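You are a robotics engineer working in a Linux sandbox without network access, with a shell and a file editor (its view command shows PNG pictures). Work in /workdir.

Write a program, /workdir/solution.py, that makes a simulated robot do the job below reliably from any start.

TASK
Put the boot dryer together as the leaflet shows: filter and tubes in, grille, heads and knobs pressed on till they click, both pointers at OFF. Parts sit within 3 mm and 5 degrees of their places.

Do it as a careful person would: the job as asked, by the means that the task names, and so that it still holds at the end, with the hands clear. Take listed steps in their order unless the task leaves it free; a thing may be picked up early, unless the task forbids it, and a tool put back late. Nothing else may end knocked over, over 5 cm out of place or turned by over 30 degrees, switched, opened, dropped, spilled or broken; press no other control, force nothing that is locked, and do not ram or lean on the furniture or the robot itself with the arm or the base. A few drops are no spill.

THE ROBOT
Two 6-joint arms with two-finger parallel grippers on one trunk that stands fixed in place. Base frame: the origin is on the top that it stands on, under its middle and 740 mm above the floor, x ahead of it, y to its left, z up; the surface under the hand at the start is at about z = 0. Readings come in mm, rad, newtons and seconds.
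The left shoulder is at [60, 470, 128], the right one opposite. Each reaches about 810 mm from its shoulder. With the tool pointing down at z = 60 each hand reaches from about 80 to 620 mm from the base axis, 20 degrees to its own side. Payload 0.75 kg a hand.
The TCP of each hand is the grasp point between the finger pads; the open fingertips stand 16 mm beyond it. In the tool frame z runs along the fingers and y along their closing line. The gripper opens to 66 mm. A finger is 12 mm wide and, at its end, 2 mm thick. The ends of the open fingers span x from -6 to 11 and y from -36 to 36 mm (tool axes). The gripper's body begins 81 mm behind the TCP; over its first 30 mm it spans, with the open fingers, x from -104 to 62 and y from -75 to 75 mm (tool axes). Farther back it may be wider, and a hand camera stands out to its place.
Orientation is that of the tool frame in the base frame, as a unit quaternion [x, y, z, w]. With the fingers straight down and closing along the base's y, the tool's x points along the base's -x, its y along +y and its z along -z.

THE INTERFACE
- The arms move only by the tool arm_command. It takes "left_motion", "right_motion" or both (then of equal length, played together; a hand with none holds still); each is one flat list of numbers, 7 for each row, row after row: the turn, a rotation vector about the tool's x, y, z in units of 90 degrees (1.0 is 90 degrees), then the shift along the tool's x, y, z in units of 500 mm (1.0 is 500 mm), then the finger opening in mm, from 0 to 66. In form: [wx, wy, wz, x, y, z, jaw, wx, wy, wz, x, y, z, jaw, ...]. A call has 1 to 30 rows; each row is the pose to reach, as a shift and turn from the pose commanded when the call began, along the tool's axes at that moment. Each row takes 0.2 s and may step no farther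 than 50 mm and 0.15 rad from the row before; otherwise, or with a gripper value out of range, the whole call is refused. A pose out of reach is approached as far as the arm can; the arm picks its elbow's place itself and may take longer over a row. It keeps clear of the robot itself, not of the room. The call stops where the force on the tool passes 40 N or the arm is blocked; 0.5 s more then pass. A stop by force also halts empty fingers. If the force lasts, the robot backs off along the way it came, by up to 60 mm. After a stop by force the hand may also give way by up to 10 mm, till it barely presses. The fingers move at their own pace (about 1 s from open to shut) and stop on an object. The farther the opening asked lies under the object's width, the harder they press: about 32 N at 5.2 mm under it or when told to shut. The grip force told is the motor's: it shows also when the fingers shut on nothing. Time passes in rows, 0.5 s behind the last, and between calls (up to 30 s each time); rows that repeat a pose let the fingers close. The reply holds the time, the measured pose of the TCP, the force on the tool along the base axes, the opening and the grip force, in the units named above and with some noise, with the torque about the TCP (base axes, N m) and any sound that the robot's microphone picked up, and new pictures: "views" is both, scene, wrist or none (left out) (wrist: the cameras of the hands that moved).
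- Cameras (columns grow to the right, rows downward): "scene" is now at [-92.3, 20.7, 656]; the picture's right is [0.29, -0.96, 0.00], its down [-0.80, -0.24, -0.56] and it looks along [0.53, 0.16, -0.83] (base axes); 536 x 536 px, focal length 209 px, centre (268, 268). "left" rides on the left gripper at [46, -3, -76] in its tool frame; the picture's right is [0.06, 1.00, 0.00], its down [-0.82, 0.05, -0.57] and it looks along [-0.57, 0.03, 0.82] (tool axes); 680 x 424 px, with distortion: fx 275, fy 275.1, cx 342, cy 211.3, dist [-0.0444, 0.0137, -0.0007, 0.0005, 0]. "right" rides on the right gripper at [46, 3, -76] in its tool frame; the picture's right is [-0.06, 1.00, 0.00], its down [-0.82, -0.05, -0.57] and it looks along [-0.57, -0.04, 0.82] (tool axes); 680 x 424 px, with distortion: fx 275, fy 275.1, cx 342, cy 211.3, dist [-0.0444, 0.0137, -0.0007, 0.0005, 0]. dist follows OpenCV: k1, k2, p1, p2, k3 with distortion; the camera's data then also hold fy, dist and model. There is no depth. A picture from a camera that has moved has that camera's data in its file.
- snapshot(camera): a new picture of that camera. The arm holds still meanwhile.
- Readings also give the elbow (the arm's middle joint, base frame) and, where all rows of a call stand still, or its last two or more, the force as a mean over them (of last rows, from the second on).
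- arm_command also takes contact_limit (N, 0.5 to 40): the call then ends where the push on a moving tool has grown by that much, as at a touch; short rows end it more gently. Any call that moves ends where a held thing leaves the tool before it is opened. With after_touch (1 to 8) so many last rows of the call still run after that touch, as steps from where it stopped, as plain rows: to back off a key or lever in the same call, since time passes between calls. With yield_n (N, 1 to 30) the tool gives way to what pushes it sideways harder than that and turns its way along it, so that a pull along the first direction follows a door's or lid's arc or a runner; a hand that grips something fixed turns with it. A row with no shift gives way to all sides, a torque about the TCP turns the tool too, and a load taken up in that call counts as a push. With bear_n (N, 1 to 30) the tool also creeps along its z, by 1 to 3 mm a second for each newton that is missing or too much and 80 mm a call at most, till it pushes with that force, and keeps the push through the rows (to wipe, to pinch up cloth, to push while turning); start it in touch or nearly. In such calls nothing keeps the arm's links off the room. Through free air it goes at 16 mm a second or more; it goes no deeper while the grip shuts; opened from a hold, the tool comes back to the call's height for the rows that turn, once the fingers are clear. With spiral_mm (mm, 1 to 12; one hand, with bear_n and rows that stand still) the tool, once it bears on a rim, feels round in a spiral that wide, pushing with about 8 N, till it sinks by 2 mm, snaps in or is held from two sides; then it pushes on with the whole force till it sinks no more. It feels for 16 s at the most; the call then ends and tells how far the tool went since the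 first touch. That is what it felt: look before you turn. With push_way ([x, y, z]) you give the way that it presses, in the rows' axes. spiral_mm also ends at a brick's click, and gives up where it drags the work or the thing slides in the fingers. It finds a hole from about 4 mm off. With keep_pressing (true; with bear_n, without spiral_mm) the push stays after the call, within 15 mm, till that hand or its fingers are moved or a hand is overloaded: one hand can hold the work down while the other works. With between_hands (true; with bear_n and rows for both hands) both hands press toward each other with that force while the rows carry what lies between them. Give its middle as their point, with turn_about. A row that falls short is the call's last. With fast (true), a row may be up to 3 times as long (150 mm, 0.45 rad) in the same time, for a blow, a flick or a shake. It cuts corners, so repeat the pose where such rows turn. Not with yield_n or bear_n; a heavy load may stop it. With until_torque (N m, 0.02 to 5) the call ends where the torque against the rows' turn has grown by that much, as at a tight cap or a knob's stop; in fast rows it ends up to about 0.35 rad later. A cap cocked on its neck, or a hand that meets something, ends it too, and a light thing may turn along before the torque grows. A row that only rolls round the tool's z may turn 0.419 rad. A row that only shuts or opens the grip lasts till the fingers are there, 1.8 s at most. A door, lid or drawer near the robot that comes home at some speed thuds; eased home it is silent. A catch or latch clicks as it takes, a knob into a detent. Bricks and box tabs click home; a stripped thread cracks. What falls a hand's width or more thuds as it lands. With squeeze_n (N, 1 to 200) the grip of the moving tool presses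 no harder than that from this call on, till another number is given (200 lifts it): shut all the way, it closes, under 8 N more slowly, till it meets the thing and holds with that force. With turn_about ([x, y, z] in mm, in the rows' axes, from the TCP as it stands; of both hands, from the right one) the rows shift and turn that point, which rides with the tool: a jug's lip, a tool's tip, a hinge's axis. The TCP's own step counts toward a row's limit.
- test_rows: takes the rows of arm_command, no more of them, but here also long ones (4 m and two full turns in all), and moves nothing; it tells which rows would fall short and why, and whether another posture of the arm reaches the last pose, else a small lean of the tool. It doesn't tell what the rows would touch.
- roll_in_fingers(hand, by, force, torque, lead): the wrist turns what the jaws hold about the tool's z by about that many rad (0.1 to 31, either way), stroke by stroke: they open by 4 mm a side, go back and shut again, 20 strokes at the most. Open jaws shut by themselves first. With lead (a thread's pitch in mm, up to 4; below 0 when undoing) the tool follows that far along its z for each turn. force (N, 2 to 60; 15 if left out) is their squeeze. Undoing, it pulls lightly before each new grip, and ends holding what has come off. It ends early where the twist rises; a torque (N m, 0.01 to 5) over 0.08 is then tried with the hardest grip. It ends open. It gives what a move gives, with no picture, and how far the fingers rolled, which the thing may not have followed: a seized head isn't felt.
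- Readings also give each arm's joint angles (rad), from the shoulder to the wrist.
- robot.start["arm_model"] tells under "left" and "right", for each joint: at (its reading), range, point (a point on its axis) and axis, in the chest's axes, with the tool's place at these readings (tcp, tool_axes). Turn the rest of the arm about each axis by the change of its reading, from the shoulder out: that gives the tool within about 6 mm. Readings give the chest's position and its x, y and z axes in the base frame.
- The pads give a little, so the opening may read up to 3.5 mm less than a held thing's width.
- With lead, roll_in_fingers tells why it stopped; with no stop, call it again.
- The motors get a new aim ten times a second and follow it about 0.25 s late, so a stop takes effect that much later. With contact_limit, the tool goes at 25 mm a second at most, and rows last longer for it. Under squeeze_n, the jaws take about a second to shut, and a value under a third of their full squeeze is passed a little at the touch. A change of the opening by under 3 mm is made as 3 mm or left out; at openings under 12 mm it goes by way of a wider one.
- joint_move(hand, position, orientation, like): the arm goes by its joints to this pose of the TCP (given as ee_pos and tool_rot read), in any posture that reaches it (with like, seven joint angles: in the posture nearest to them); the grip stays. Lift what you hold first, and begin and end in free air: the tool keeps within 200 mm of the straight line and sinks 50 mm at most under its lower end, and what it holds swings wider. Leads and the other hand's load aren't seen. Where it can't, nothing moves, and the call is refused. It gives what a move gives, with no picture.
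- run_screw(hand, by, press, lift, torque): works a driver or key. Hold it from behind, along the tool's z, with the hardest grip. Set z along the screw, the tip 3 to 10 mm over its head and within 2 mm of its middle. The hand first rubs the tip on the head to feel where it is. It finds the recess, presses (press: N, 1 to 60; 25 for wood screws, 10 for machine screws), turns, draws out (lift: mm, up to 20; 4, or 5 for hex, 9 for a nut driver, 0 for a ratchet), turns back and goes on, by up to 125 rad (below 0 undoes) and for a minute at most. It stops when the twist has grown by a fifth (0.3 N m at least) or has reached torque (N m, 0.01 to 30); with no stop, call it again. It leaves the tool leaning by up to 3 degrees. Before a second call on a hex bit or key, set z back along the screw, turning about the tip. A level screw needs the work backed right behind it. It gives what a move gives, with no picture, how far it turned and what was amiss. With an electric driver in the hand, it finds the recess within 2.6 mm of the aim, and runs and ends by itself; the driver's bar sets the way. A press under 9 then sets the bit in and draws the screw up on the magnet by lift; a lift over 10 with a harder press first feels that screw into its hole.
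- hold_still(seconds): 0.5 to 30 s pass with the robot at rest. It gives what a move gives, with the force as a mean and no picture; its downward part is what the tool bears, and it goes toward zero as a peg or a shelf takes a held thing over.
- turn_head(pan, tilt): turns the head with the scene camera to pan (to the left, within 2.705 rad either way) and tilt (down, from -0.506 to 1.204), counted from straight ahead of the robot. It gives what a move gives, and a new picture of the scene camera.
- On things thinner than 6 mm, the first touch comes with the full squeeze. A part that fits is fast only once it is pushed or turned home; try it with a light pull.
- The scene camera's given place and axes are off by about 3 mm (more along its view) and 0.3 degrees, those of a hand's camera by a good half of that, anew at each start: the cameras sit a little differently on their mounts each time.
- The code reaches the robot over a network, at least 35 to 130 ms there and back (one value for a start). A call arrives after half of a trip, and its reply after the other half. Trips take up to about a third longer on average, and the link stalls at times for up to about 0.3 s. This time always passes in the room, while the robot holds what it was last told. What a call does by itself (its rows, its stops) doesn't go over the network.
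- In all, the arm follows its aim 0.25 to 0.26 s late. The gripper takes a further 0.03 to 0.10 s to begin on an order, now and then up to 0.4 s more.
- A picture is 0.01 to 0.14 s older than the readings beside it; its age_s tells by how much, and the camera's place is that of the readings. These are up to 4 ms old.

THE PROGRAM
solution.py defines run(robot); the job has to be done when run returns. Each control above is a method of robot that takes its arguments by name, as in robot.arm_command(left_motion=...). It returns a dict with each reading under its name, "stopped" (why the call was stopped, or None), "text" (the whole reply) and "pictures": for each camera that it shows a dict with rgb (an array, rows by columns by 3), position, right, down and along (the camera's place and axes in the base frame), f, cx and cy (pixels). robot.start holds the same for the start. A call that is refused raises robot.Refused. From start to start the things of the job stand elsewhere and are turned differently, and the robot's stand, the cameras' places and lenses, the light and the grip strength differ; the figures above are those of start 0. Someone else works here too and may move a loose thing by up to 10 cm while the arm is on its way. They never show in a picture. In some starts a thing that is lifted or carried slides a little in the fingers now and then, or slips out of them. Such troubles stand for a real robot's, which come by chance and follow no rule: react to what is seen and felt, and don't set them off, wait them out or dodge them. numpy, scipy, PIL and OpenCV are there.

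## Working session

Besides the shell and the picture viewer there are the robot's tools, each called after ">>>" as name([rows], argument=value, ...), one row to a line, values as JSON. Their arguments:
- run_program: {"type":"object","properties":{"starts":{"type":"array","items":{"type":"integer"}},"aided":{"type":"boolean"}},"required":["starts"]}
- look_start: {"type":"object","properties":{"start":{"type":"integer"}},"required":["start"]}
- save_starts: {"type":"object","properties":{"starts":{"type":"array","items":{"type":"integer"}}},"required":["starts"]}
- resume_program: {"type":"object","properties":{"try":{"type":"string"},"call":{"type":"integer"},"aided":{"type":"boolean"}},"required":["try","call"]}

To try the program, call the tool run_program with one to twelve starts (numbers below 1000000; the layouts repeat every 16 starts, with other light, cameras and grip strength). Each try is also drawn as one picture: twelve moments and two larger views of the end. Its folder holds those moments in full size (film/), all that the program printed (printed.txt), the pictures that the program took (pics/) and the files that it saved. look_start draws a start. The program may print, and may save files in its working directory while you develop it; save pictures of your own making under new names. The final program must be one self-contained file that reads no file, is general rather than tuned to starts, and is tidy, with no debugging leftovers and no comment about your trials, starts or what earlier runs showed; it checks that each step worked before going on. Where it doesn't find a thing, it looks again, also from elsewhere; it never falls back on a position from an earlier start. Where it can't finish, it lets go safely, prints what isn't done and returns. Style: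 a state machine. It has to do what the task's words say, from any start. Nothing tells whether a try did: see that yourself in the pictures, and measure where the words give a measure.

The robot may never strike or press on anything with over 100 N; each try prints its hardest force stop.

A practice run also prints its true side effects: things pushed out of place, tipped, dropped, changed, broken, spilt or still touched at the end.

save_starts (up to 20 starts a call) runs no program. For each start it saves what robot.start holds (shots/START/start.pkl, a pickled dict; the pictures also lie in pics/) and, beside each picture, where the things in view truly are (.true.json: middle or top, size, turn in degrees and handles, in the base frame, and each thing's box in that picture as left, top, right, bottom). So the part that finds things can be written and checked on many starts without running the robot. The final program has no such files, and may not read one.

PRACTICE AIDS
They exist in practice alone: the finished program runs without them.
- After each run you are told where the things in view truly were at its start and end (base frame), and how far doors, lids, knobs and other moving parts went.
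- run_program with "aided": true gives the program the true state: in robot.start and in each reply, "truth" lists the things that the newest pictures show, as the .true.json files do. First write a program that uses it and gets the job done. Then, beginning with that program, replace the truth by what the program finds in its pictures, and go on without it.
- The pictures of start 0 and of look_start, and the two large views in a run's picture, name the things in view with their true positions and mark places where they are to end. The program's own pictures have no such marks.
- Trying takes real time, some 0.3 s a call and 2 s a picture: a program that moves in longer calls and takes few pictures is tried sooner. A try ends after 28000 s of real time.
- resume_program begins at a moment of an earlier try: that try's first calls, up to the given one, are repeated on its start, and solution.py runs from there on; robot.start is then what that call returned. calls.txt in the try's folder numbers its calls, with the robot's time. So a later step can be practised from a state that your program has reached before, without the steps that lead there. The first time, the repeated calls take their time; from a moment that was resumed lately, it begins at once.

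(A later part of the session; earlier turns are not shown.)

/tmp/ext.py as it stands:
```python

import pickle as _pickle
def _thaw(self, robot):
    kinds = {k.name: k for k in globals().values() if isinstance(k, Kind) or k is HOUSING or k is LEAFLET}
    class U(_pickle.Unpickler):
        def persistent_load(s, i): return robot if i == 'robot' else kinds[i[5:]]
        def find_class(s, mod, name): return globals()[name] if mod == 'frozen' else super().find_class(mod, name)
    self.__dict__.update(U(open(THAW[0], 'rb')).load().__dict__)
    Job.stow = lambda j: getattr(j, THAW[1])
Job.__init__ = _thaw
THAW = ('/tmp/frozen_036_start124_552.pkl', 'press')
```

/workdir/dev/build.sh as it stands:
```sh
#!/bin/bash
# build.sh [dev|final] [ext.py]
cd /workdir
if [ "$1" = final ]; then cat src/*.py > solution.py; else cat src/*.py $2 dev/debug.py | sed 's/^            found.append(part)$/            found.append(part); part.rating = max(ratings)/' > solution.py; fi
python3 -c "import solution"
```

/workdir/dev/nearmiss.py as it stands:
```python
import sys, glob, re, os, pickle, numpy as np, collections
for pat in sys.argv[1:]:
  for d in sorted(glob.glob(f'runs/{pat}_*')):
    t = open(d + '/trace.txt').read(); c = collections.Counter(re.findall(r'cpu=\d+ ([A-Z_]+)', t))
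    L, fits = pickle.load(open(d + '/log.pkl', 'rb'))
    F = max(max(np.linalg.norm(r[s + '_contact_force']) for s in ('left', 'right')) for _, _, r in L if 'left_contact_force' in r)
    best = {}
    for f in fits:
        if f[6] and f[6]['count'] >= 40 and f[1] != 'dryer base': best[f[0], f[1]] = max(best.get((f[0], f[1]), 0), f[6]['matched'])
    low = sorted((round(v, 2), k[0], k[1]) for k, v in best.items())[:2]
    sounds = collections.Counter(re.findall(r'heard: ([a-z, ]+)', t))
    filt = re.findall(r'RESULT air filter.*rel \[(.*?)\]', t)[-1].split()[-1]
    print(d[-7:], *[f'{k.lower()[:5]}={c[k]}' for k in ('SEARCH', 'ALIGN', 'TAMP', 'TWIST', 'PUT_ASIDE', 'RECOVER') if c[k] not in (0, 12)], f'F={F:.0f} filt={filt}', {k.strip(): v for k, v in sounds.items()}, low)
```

>>> run_program(starts=[545,546,547,548,549,550,551,552,553,554,555,556])

```text
start 545: the program ran to its end; ended at 1026 s after 641 calls; force stops 0; side effects: none; picture: runs/078_start545/film.png
truly, at the start (base frame, mm): dryer base middle [260.0, 55.0, 44.0], turned -135.0 degrees; air filter middle [266.0, 369.0, 11.0], turned -117.0 degrees; boot tube middle [366.0, 536.0, 83.0], turned 61.0 degrees; boot tube middle [461.0, 244.0, 83.0], turned 43.0 degrees; glove tube middle [417.0, 341.0, 55.0], turned 66.0 degrees; glove tube middle [365.0, 308.0, 55.0], turned -159.0 degrees; filter grille middle [114.0, 152.0, 14.0], turned -44.0 degrees; heat knob middle [-31.0, 212.0, 11.0], turned -61.0 degrees; timer knob middle [-78.0, 147.0, 11.0], turned -2.0 degrees; boot head middle [185.0, 308.0, 25.0], turned -52.0 degrees; boot head middle [246.0, 496.0, 25.0], turned -4.0 degrees; glove head middle [-59.0, -147.0, 23.0], turned 107.0 degrees; glove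 head middle [51.0, 252.0, 23.0], turned 26.0 degrees; leaflet middle [531.0, -461.0, 133.0], turned 45.0 degrees
truly, at the end (base frame, mm): dryer base middle [260.0, 55.0, 44.0], turned -135.0 degrees; air filter middle [235.0, 81.0, 77.0], turned -72.0 degrees; boot tube middle [250.0, -19.0, 149.0], turned -7.0 degrees; boot tube middle [335.0, 65.0, 149.0], turned 15.0 degrees; glove tube middle [176.0, -35.0, 121.0], turned 15.0 degrees; glove tube middle [352.0, 139.0, 121.0], turned 148.0 degrees; filter grille middle [235.0, 81.0, 80.0], turned -23.0 degrees; heat knob middle [276.0, 136.0, 77.0], turned -136.0 degrees; timer knob middle [180.0, 40.0, 77.0], turned -135.0 degrees; boot head middle [335.0, 65.0, 240.0], turned -175.0 degrees; boot head middle [250.0, -19.0, 240.0], turned 157.0 degrees; glove head middle [176.0, -35.0, 183.0], turned 55.0 degrees; glove head middle [352.0, 139.0, 184.0], turned 155.0 degrees; leaflet middle [531.0, -461.0, 133.0], turned 45.0 degrees
#331 lift: the fingers are empty
#460 take: the glove head isn't where it was
#641 The boot dryer is put together.
calls 641 cpu 87

start 546: the program ran to its end; ended at 920 s after 609 calls; force stops 0; side effects: none; picture: runs/078_start546/film.png
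truly, at the start (base frame, mm): dryer base middle [441.0, 57.0, 44.0], turned -86.0 degrees; air filter middle [182.0, 279.0, 11.0], turned 13.0 degrees; boot tube middle [374.0, 430.0, 83.0], turned -67.0 degrees; boot tube middle [498.0, 292.0, 83.0], turned -99.0 degrees; glove tube middle [363.0, 337.0, 55.0], turned -31.0 degrees; glove tube middle [412.0, 275.0, 55.0], turned -64.0 degrees; filter grille middle [123.0, 61.0, 14.0], turned 107.0 degrees; heat knob middle [287.0, -127.0, 11.0], turned 146.0 degrees; timer knob middle [143.0, -41.0, 11.0], turned 176.0 degrees; boot head middle [287.0, 102.0, 25.0], turned -26.0 degrees; boot head middle [249.0, 402.0, 25.0], turned 57.0 degrees; glove head middle [261.0, -199.0, 23.0], turned 70.0 degrees; glove head middle [246.0, 25.0, 23.0], turned 88.0 degrees; leaflet middle [670.0, 43.0, 133.0], turned -89.0 degrees
truly, at the end (base frame, mm): dryer base middle [441.0, 57.0, 44.0], turned -86.0 degrees; boot tube middle [481.0, 120.0, 149.0], turned -96.0 degrees; boot tube middle [490.0, 1.0, 149.0], turned -82.0 degrees; glove tube middle [455.0, -66.0, 121.0], turned -152.0 degrees; glove tube middle [436.0, 182.0, 121.0], turned -72.0 degrees; filter grille middle [405.0, 55.0, 80.0], turned 141.0 degrees; heat knob middle [390.0, 122.0, 77.0], turned -86.0 degrees; timer knob middle [400.0, -14.0, 77.0], turned -87.0 degrees; boot head middle [490.0, 1.0, 240.0], turned -5.0 degrees; boot head middle [481.0, 120.0, 240.0], turned -67.0 degrees; glove head middle [454.0, -66.0, 183.0], turned 19.0 degrees; glove head middle [436.0, 182.0, 183.0], turned 132.0 degrees
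#609 The boot dryer is put together.
calls 609 cpu 63

start 547: the program ran to its end; ended at 830 s after 574 calls; force stops 0; side effects: none; picture: runs/078_start547/film.png
truly, at the start (base frame, mm): dryer base middle [409.0, 42.0, 44.0], turned -90.0 degrees; air filter middle [273.0, 184.0, 11.0], turned 108.0 degrees; boot tube middle [197.0, 471.0, 83.0], turned -168.0 degrees; boot tube middle [403.0, 245.0, 83.0], turned -102.0 degrees; glove tube middle [293.0, 434.0, 55.0], turned 82.0 degrees; glove tube middle [366.0, 322.0, 55.0], turned -41.0 degrees; filter grille middle [257.0, 58.0, 14.0], turned 30.0 degrees; heat knob middle [254.0, -43.0, 11.0], turned -75.0 degrees; timer knob middle [202.0, -159.0, 11.0], turned -122.0 degrees; boot head middle [155.0, 211.0, 25.0], turned -72.0 degrees; boot head middle [254.0, 303.0, 25.0], turned -47.0 degrees; glove head middle [172.0, -240.0, 23.0], turned -52.0 degrees; glove head middle [160.0, 13.0, 23.0], turned -77.0 degrees; leaflet middle [641.0, 123.0, 133.0], turned -96.0 degrees
truly, at the end (base frame, mm): dryer base middle [409.0, 42.0, 44.0], turned -90.0 degrees; air filter middle [372.0, 42.0, 77.0], turned 78.0 degrees; boot tube middle [454.0, -18.0, 149.0], turned 83.0 degrees; boot tube middle [453.0, 102.0, 149.0], turned -106.0 degrees; glove tube middle [415.0, -82.0, 121.0], turned -87.0 degrees; glove tube middle [413.0, 166.0, 121.0], turned -91.0 degrees; filter grille middle [373.0, 42.0, 80.0], turned 24.0 degrees; heat knob middle [362.0, 110.0, 77.0], turned -89.0 degrees; timer knob middle [363.0, -26.0, 77.0], turned -90.0 degrees; boot head middle [454.0, -17.0, 240.0], turned -114.0 degrees; boot head middle [453.0, 102.0, 240.0], turned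 -160.0 degrees; glove head middle [415.0, -82.0, 183.0], turned 51.0 degrees; glove head middle [412.0, 166.0, 183.0], turned -48.0 degrees
#574 The boot dryer is put together.
calls 574 cpu 65

start 548: the program ran to its end; ended at 889 s after 603 calls; force stops 0; side effects: none; picture: runs/078_start548/film.png
truly, at the start (base frame, mm): dryer base middle [432.0, 11.0, 44.0], turned -84.0 degrees; air filter middle [133.0, 246.0, 11.0], turned 25.0 degrees; boot tube middle [294.0, 461.0, 83.0], turned 109.0 degrees; boot tube middle [522.0, 313.0, 83.0], turned 80.0 degrees; glove tube middle [364.0, 336.0, 55.0], turned 16.0 degrees; glove tube middle [287.0, 258.0, 55.0], turned -5.0 degrees; filter grille middle [180.0, 57.0, 14.0], turned -147.0 degrees; heat knob middle [230.0, -156.0, 11.0], turned -29.0 degrees; timer knob middle [230.0, -260.0, 11.0], turned 176.0 degrees; boot head middle [279.0, 168.0, 25.0], turned -91.0 degrees; boot head middle [217.0, 318.0, 25.0], turned 156.0 degrees; glove head middle [49.0, -157.0, 23.0], turned -119.0 degrees; glove head middle [227.0, -31.0, 23.0], turned 169.0 degrees; leaflet middle [658.0, -47.0, 133.0], turned -89.0 degrees
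truly, at the end (base frame, mm): dryer base middle [432.0, 11.0, 44.0], turned -84.0 degrees; air filter middle [396.0, 7.0, 77.0], turned -35.0 degrees; boot tube middle [471.0, 74.0, 149.0], turned 69.0 degrees; boot tube middle [482.0, -45.0, 149.0], turned 162.0 degrees; glove tube middle [449.0, -112.0, 121.0], turned 97.0 degrees; glove tube middle [425.0, 134.0, 121.0], turned 4.0 degrees; filter grille middle [396.0, 7.0, 80.0], turned -159.0 degrees; heat knob middle [379.0, 74.0, 77.0], turned -84.0 degrees; timer knob middle [393.0, -62.0, 77.0], turned -84.0 degrees; boot head middle [482.0, -45.0, 240.0], turned -93.0 degrees; boot head middle [471.0, 74.0, 240.0], turned 48.0 degrees; glove head middle [449.0, -112.0, 183.0], turned 72.0 degrees; glove head middle [425.0, 134.0, 184.0], turned -156.0 degrees
#603 The boot dryer is put together.
calls 603 cpu 68

start 549: the program ran to its end; ended at 917 s after 633 calls; force stops 0; side effects: none; picture: runs/078_start549/film.png
truly, at the start (base frame, mm): dryer base middle [407.0, 2.0, 44.0], turned 92.0 degrees; air filter middle [194.0, 235.0, 11.0], turned -54.0 degrees; boot tube middle [217.0, 364.0, 83.0], turned 97.0 degrees; boot tube middle [406.0, 273.0, 83.0], turned 121.0 degrees; glove tube middle [259.0, 282.0, 55.0], turned 87.0 degrees; glove tube middle [223.0, 150.0, 55.0], turned 145.0 degrees; filter grille middle [241.0, 43.0, 14.0], turned 14.0 degrees; heat knob middle [167.0, -105.0, 11.0], turned -76.0 degrees; timer knob middle [234.0, -127.0, 11.0], turned -162.0 degrees; boot head middle [144.0, -26.0, 25.0], turned -56.0 degrees; boot head middle [101.0, 256.0, 25.0], turned -42.0 degrees; glove head middle [116.0, -216.0, 23.0], turned 177.0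 degrees; glove head middle [235.0, -66.0, 23.0], turned 10.0 degrees; leaflet middle [622.0, -57.0, 133.0], turned -88.0 degrees
truly, at the end (base frame, mm): dryer base middle [407.0, 2.0, 44.0], turned 92.0 degrees; air filter middle [443.0, 4.0, 77.0], turned -106.0 degrees; boot tube middle [361.0, 60.0, 149.0], turned 82.0 degrees; boot tube middle [365.0, -60.0, 149.0], turned 94.0 degrees; glove tube middle [398.0, 126.0, 121.0], turned -41.0 degrees; glove tube middle [407.0, -122.0, 121.0], turned 123.0 degrees; filter grille middle [443.0, 3.0, 80.0], turned 10.0 degrees; heat knob middle [456.0, -64.0, 77.0], turned 92.0 degrees; timer knob middle [451.0, 72.0, 77.0], turned 92.0 degrees; boot head middle [365.0, -60.0, 240.0], turned -60.0 degrees; boot head middle [361.0, 60.0, 240.0], turned 110.0 degrees; glove head middle [407.0, -121.0, 184.0], turned 173.0 degrees; glove head middle [398.0, 126.0, 183.0], turned 5.0 degrees
#633 The boot dryer is put together.
calls 633 cpu 68

start 550: the program ran to its end; ended at 891 s after 575 calls; force stops 0; side effects: none; picture: runs/078_start550/film.png
truly, at the start (base frame, mm): dryer base middle [431.0, 46.0, 44.0], turned -90.0 degrees; air filter middle [236.0, 188.0, 11.0], turned -54.0 degrees; boot tube middle [315.0, 479.0, 83.0], turned -80.0 degrees; boot tube middle [380.0, 303.0, 83.0], turned -79.0 degrees; glove tube middle [268.0, 329.0, 55.0], turned 137.0 degrees; glove tube middle [166.0, 188.0, 55.0], turned 46.0 degrees; filter grille middle [254.0, 37.0, 14.0], turned -111.0 degrees; heat knob middle [121.0, 26.0, 11.0], turned 163.0 degrees; timer knob middle [163.0, -108.0, 11.0], turned 40.0 degrees; boot head middle [129.0, 108.0, 25.0], turned -120.0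 degrees; boot head middle [157.0, 315.0, 25.0], turned -49.0 degrees; glove head middle [262.0, -178.0, 23.0], turned -118.0 degrees; glove head middle [276.0, -93.0, 23.0], turned -62.0 degrees; leaflet middle [641.0, 70.0, 133.0], turned -89.0 degrees
truly, at the end (base frame, mm): dryer base middle [431.0, 46.0, 44.0], turned -90.0 degrees; air filter middle [395.0, 46.0, 77.0], turned 60.0 degrees; boot tube middle [475.0, -14.0, 149.0], turned 167.0 degrees; boot tube middle [476.0, 105.0, 149.0], turned -99.0 degrees; glove tube middle [437.0, 170.0, 121.0], turned 127.0 degrees; glove tube middle [434.0, -78.0, 121.0], turned 7.0 degrees; filter grille middle [395.0, 46.0, 80.0], turned -106.0 degrees; heat knob middle [385.0, 114.0, 77.0], turned -91.0 degrees; timer knob middle [384.0, -22.0, 77.0], turned -91.0 degrees; boot head middle [475.0, -14.0, 240.0], turned 150.0 degrees; boot head middle [476.0, 105.0, 240.0], turned 88.0 degrees; glove head middle [434.0, -79.0, 184.0], turned -174.0 degrees; glove head middle [437.0, 170.0, 183.0], turned -55.0 degrees
#575 The boot dryer is put together.
calls 575 cpu 78

start 551: the program ran to its end; ended at 829 s after 559 calls; force stops 0; side effects: none; picture: runs/078_start551/film.png
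truly, at the start (base frame, mm): dryer base middle [253.0, 66.0, 44.0], turned -128.0 degrees; air filter middle [294.0, 334.0, 11.0], turned 39.0 degrees; boot tube middle [543.0, 462.0, 83.0], turned 177.0 degrees; boot tube middle [422.0, 223.0, 83.0], turned -154.0 degrees; glove tube middle [357.0, 264.0, 55.0], turned 74.0 degrees; glove tube middle [363.0, 371.0, 55.0], turned 85.0 degrees; filter grille middle [130.0, 242.0, 14.0], turned -138.0 degrees; heat knob middle [32.0, 93.0, 11.0], turned -176.0 degrees; timer knob middle [-25.0, 202.0, 11.0], turned 143.0 degrees; boot head middle [189.0, 297.0, 25.0], turned -124.0 degrees; boot head middle [350.0, 492.0, 25.0], turned -144.0 degrees; glove head middle [-95.0, 146.0, 23.0], turned -128.0 degrees; glove head middle [52.0, 182.0, 23.0], turned -133.0 degrees; leaflet middle [531.0, -461.0, 133.0], turned 45.0 degrees
truly, at the end (base frame, mm): dryer base middle [253.0, 66.0, 44.0], turned -128.0 degrees; air filter middle [224.0, 88.0, 77.0], turned -29.0 degrees; boot tube middle [252.0, -9.0, 149.0], turned 109.0 degrees; boot tube middle [325.0, 86.0, 149.0], turned -177.0 degrees; glove tube middle [181.0, -34.0, 121.0], turned 29.0 degrees; glove tube middle [332.0, 162.0, 121.0], turned 46.0 degrees; filter grille middle [224.0, 88.0, 80.0], turned -49.0 degrees; heat knob middle [258.0, 148.0, 77.0], turned -126.0 degrees; timer knob middle [175.0, 41.0, 77.0], turned -128.0 degrees; boot head middle [252.0, -9.0, 240.0], turned -12.0 degrees; boot head middle [325.0, 86.0, 240.0], turned 161.0 degrees; glove head middle [181.0, -34.0, 183.0], turned -75.0 degrees; glove head middle [333.0, 162.0, 184.0], turned -93.0 degrees; leaflet middle [531.0, -461.0, 133.0], turned 45.0 degrees
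#452 stroke: the part slipped out of the fingers
#559 The boot dryer is put together.
calls 559 cpu 63

start 552: the program ran to its end; ended at 830 s after 574 calls; force stops 0; side effects: none; picture: runs/078_start552/film.png
truly, at the start (base frame, mm): dryer base middle [372.0, 100.0, 44.0], turned -82.0 degrees; air filter middle [63.0, 226.0, 11.0], turned -128.0 degrees; boot tube middle [258.0, 341.0, 20.0], turned -145.0 degrees; boot tube middle [433.0, 339.0, 83.0], turned 18.0 degrees; glove tube middle [324.0, 438.0, 16.0], turned -67.0 degrees; glove tube middle [364.0, 355.0, 55.0], turned -80.0 degrees; filter grille middle [81.0, 70.0, 14.0], turned -91.0 degrees; heat knob middle [121.0, -49.0, 11.0], turned -71.0 degrees; timer knob middle [215.0, -61.0, 11.0], turned 21.0 degrees; boot head middle [212.0, 236.0, 25.0], turned -80.0 degrees; boot head middle [215.0, 316.0, 25.0], turned -2.0 degrees; glove head middle [215.0, -221.0, 23.0], turned -143.0 degrees; glove head middle [201.0, 136.0, 23.0], turned 172.0 degrees
truly, at the end (base frame, mm): dryer base middle [372.0, 100.0, 44.0], turned -82.0 degrees; boot tube middle [425.0, 46.0, 149.0], turned 123.0 degrees; boot tube middle [409.0, 165.0, 149.0], turned 7.0 degrees; glove tube middle [394.0, -22.0, 121.0], turned -23.0 degrees; glove tube middle [361.0, 223.0, 121.0], turned -90.0 degrees; filter grille middle [337.0, 95.0, 80.0], turned -42.0 degrees; heat knob middle [318.0, 161.0, 77.0], turned -83.0 degrees; timer knob middle [336.0, 26.0, 77.0], turned -84.0 degrees; boot head middle [425.0, 46.0, 240.0], turned -163.0 degrees; boot head middle [409.0, 165.0, 240.0], turned -132.0 degrees; glove head middle [394.0, -22.0, 183.0], turned 75.0 degrees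; glove head middle [362.0, 223.0, 184.0], turned -175.0 degrees
#574 The boot dryer is put together.
calls 574 cpu 66

start 553: the program ran to its end; ended at 1000 s after 630 calls; force stops 0; side effects: none; picture: runs/078_start553/film.png
truly, at the start (base frame, mm): dryer base middle [427.0, 27.0, 44.0], turned -98.0 degrees; air filter middle [194.0, 76.0, 11.0], turned 176.0 degrees; boot tube middle [364.0, 387.0, 83.0], turned -152.0 degrees; boot tube middle [416.0, 240.0, 83.0], turned -72.0 degrees; glove tube middle [253.0, 294.0, 55.0], turned -70.0 degrees; glove tube middle [348.0, 282.0, 55.0], turned -71.0 degrees; filter grille middle [155.0, -18.0, 14.0], turned -79.0 degrees; heat knob middle [265.0, -21.0, 11.0], turned 128.0 degrees; timer knob middle [205.0, -139.0, 11.0], turned 139.0 degrees; boot head middle [142.0, 148.0, 25.0], turned -170.0 degrees; boot head middle [168.0, 289.0, 25.0], turned 115.0 degrees; glove head middle [70.0, -222.0, 23.0], turned -59.0 degrees; glove head middle [273.0, 70.0, 23.0], turned -12.0 degrees; leaflet middle [662.0, 65.0, 133.0], turned -92.0 degrees
truly, at the end (base frame, mm): dryer base middle [427.0, 27.0, 44.0], turned -98.0 degrees; boot tube middle [463.0, -39.0, 149.0], turned -67.0 degrees; boot tube middle [481.0, 80.0, 149.0], turned -72.0 degrees; glove tube middle [414.0, -96.0, 121.0], turned 152.0 degrees; glove tube middle [450.0, 149.0, 121.0], turned -113.0 degrees; filter grille middle [391.0, 32.0, 80.0], turned -41.0 degrees; heat knob middle [391.0, 101.0, 77.0], turned -99.0 degrees; timer knob middle [371.0, -33.0, 77.0], turned -98.0 degrees; boot head middle [463.0, -39.0, 240.0], turned 126.0 degrees; boot head middle [481.0, 80.0, 240.0], turned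 29.0 degrees; glove head middle [414.0, -96.0, 184.0], turned -97.0 degrees; glove head middle [450.0, 149.0, 184.0], turned 9.0 degrees
#159 take: the timer knob isn't where it was
#630 The boot dryer is put together.
calls 630 cpu 75

start 554: the program ran to its end; ended at 865 s after 593 calls; force stops 0; side effects: none; picture: runs/078_start554/film.png
truly, at the start (base frame, mm): dryer base middle [361.0, 88.0, 44.0], turned -91.0 degrees; air filter middle [44.0, 193.0, 11.0], turned 8.0 degrees; boot tube middle [287.0, 490.0, 83.0], turned 126.0 degrees; boot tube middle [431.0, 310.0, 83.0], turned 124.0 degrees; glove tube middle [333.0, 415.0, 55.0], turned -91.0 degrees; glove tube middle [206.0, 264.0, 55.0], turned -89.0 degrees; filter grille middle [195.0, 85.0, 14.0], turned -93.0 degrees; heat knob middle [185.0, -43.0, 11.0], turned -52.0 degrees; timer knob middle [277.0, -158.0, 11.0], turned -28.0 degrees; boot head middle [107.0, 108.0, 25.0], turned -142.0 degrees; boot head middle [214.0, 357.0, 25.0], turned 176.0 degrees; glove head middle [245.0, -269.0, 23.0], turned -48.0 degrees; glove head middle [117.0, -21.0, 23.0], turned -156.0 degrees; leaflet middle [587.0, 140.0, 133.0], turned -92.0 degrees
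truly, at the end (base frame, mm): dryer base middle [361.0, 88.0, 44.0], turned -91.0 degrees; boot tube middle [408.0, 147.0, 149.0], turned 81.0 degrees; boot tube middle [405.0, 27.0, 149.0], turned 115.0 degrees; glove tube middle [364.0, -36.0, 121.0], turned 158.0 degrees; glove tube middle [369.0, 212.0, 121.0], turned -77.0 degrees; filter grille middle [325.0, 89.0, 80.0], turned -88.0 degrees; heat knob middle [317.0, 157.0, 77.0], turned -90.0 degrees; timer knob middle [314.0, 21.0, 77.0], turned -92.0 degrees; boot head middle [408.0, 147.0, 240.0], turned -101.0 degrees; boot head middle [405.0, 27.0, 240.0], turned -95.0 degrees; glove head middle [364.0, -36.0, 183.0], turned -164.0 degrees; glove head middle [369.0, 212.0, 183.0], turned -116.0 degrees
#593 The boot dryer is put together.
calls 593 cpu 63

start 555: the program ran to its end; ended at 1104 s after 698 calls; force stops 0; side effects: none; picture: runs/078_start555/film.png
truly, at the start (base frame, mm): dryer base middle [435.0, 41.0, 44.0], turned -100.0 degrees; air filter middle [257.0, 196.0, 11.0], turned -16.0 degrees; boot tube middle [486.0, 402.0, 83.0], turned -114.0 degrees; boot tube middle [397.0, 272.0, 83.0], turned -14.0 degrees; glove tube middle [332.0, 343.0, 55.0], turned -9.0 degrees; glove tube middle [268.0, 310.0, 55.0], turned -44.0 degrees; filter grille middle [264.0, 108.0, 14.0], turned -76.0 degrees; heat knob middle [272.0, -133.0, 11.0], turned -27.0 degrees; timer knob middle [171.0, -140.0, 11.0], turned 95.0 degrees; boot head middle [164.0, 160.0, 25.0], turned -172.0 degrees; boot head middle [88.0, 272.0, 25.0], turned -77.0 degrees; glove head middle [127.0, -63.0, 23.0], turned -115.0 degrees; glove head middle [197.0, -31.0, 23.0],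 turned -84.0 degrees; leaflet middle [669.0, 61.0, 133.0], turned -89.0 degrees
truly, at the end (base frame, mm): dryer base middle [435.0, 41.0, 44.0], turned -100.0 degrees; air filter middle [399.0, 48.0, 77.0], turned -43.0 degrees; boot tube middle [489.0, 93.0, 149.0], turned -139.0 degrees; boot tube middle [468.0, -26.0, 149.0], turned 73.0 degrees; glove tube middle [418.0, -82.0, 121.0], turned 49.0 degrees; glove tube middle [461.0, 163.0, 121.0], turned -62.0 degrees; filter grille middle [399.0, 47.0, 80.0], turned -66.0 degrees; heat knob middle [401.0, 116.0, 77.0], turned -102.0 degrees; timer knob middle [378.0, -18.0, 77.0], turned -99.0 degrees; boot head middle [489.0, 93.0, 240.0], turned -30.0 degrees; boot head middle [468.0, -26.0, 240.0], turned 74.0 degrees; glove head middle [418.0, -82.0, 183.0], turned -123.0 degrees; glove head middle [461.0, 163.0, 183.0], turned -27.0 degrees
#525 carry: the part slipped out of the fingers
#698 The boot dryer is put together.
calls 698 cpu 79

start 556: the program ran to its end; ended at 950 s after 651 calls; force stops 0; side effects: none; picture: runs/078_start556/film.png
truly, at the start (base frame, mm): dryer base middle [403.0, 96.0, 44.0], turned -95.0 degrees; air filter middle [240.0, 314.0, 11.0], turned -125.0 degrees; boot tube middle [353.0, 488.0, 83.0], turned 89.0 degrees; boot tube middle [363.0, 372.0, 83.0], turned 179.0 degrees; glove tube middle [249.0, 434.0, 55.0], turned 59.0 degrees; glove tube middle [395.0, 303.0, 55.0], turned -60.0 degrees; filter grille middle [221.0, 23.0, 14.0], turned -174.0 degrees; heat knob middle [254.0, -57.0, 11.0], turned -79.0 degrees; timer knob middle [201.0, -166.0, 11.0], turned -8.0 degrees; boot head middle [159.0, 192.0, 25.0],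 turned -106.0 degrees; boot head middle [165.0, 367.0, 25.0], turned 157.0 degrees; glove head middle [291.0, -165.0, 23.0], turned -143.0 degrees; glove head middle [118.0, -1.0, 23.0], turned 138.0 degrees; leaflet middle [626.0, 99.0, 133.0], turned -91.0 degrees
truly, at the end (base frame, mm): dryer base middle [403.0, 96.0, 44.0], turned -95.0 degrees; boot tube middle [443.0, 33.0, 149.0], turned 52.0 degrees; boot tube middle [453.0, 153.0, 149.0], turned 156.0 degrees; glove tube middle [419.0, 220.0, 121.0], turned -47.0 degrees; glove tube middle [397.0, -28.0, 121.0], turned 43.0 degrees; filter grille middle [367.0, 99.0, 80.0], turned -149.0 degrees; heat knob middle [363.0, 168.0, 77.0], turned -93.0 degrees; timer knob middle [351.0, 32.0, 77.0], turned -95.0 degrees; boot head middle [453.0, 153.0, 240.0], turned -33.0 degrees; boot head middle [443.0, 33.0, 240.0], turned -46.0 degrees; glove head middle [397.0, -28.0, 183.0], turned -179.0 degrees; glove head middle [418.0, 220.0, 183.0], turned -174.0 degrees
#651 The boot dryer is put together.
calls 651 cpu 75
```

```bash
cd /workdir && dev/build.sh final && python3 dev/headstats.py 078 | tail -15; python3 dev/nearmiss.py 078 | tail -30; python3 dev/audit.py 078 | tail -30
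```

```text
[2.2 4.  4. ] {'run': '078_start555', 'n': 662, 'side': 'left', 'kind': 'boot head', 'tilt': '57'}
[1.9 4.7 4.1] {'run': '078_start545', 'n': 514, 'side': 'left', 'kind': 'glove head', 'tilt': '10'}
[1.8 3.7 3.3] {'run': '078_start548', 'n': 563, 'side': 'right', 'kind': 'boot head', 'tilt': '44'}
[1.7 2.6 4.3] {'run': '078_start554', 'n': 423, 'side': 'left', 'kind': 'glove head', 'tilt': '10'}
[1.7 5.7 5.5] {'run': '078_start546', 'n': 523, 'side': 'left', 'kind': 'boot head', 'tilt': '30'}
[1.7 4.1 4.1] {'run': '078_start556', 'n': 617, 'side': 'left', 'kind': 'boot head', 'tilt': '37'}
[1.6 5.8 4. ] {'run': '078_start550', 'n': 539, 'side': 'right', 'kind': 'boot head', 'tilt': '44'}
[1.6 2.2 4.4] {'run': '078_start549', 'n': 464, 'side': 'left', 'kind': 'glove head', 'tilt': '10'}
[1.6 7.9 2.1] {'run': '078_start555', 'n': 440, 'side': 'left', 'kind': 'glove head', 'tilt': '10'}
[1.6 4.1 3.4] {'run': '078_start547', 'n': 494, 'side': 'left', 'kind': 'boot head', 'tilt': '30'}
[1.6 4.5 2.9] {'run': '078_start548', 'n': 468, 'side': 'right', 'kind': 'glove head', 'tilt': '20'}
left glove head 13 [0.8 1.7 3.1 6.5 3.5 4.4]
left boot head 18 [1.  2.3 4.6 6.  3.8 5.3]
right glove head 11 [0.9 1.5 4.5 5.6 4.5 5.4]
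right boot head 6 [1.6 2.  5.3 7.8 3.8 4.5]
tart545 searc=2 tamp=1 recov=2 F=22 filt=-0.3 {'snap': 7} [(0, 460, 'glove head'), (0.67, 149, 'timer knob')]
tart546 tamp=2 F=34 filt=-0.4 {'snap': 7} [(0.54, 66, 'air filter'), (0.57, 569, 'boot tube')]
tart547 align=13 tamp=1 F=23 filt=-0.4 {'snap': 7} [(0.58, 281, 'glove tube'), (0.61, 285, 'glove tube')]
tart548 tamp=1 twist=1 F=22 filt=-0.7 {'snap': 7} [(0.63, 284, 'glove tube'), (0.64, 280, 'glove tube')]
tart549 tamp=1 twist=2 F=22 filt=-0.8 {'snap': 7} [(0.76, 132, 'heat knob'), (0.76, 160, 'timer knob')]
tart550 searc=1 tamp=1 F=22 filt=0.2 {'snap': 7} [(0.68, 312, 'boot tube'), (0.68, 328, 'boot tube')]
tart551 align=13 tamp=1 F=21 filt=-0.4 {'snap': 7} [(0.76, 132, 'heat knob'), (0.76, 161, 'timer knob')]
tart552 put_a=1 F=26 filt=0.3 {'snap': 7} [(0.58, 319, 'boot tube'), (0.61, 316, 'boot tube')]
tart553 searc=1 tamp=1 recov=1 F=24 filt=-0.5 {'snap': 7} [(0, 159, 'timer knob'), (0.55, 312, 'glove tube')]
tart554 tamp=1 F=25 filt=-0.5 {'snap': 7} [(0.72, 354, 'boot tube'), (0.73, 382, 'boot tube')]
tart555 searc=1 align=13 tamp=1 put_a=1 recov=1 F=26 filt=-0.8 {'snap': 7, 'thud': 1} [(0.6, 299, 'glove tube'), (0.63, 293, 'glove tube')]
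tart556 searc=1 align=13 tamp=1 F=24 filt=-0.8 {'snap': 7} [(0.73, 231, 'timer knob'), (0.74, 178, 'timer knob')]
719
(17, '078_start545', 407, 'survey', 0.08)
(26, '078_start546', 278, 'carry', 0.51)
(26, '078_start556', 456, 'survey', 0.13)
(27, '078_start546', 309, 'survey', 0.31)
(27, '078_start549', 573, 'survey', 0.16)
(27, '078_start549', 620, 'survey', 0.14)
(27, '078_start553', 148, 'survey', 0.14)
(27, '078_start555', 360, 'survey', 0.11)
(29, '078_start545', 422, 'carry', 0.55)
(29, '078_start555', 126, 'carry', 0.27)
(30, '078_start545', 12, 'calibrate', 0.14)
(30, '078_start549', 174, 'carry', 0.23)
margins
(127, '078_start545', 247, 'carry', -0.06)
(134, '078_start546', 2, 'stow', 0.03)
(119, '078_start545', 348, 'search', 0.04)
(44, '078_start545', 535, 'survey', 0.04)
(52, '078_start545', 578, 'survey', 0.04)
(94, '078_start545', 638, 'check_over', 0.04)
(40, '078_start546', 144, 'carry', 0.04)
(137, '078_start550', 29, 'search', 0.04)
```

```bash
cd /workdir
dev/build.sh dev
```

```text
(no output)
```

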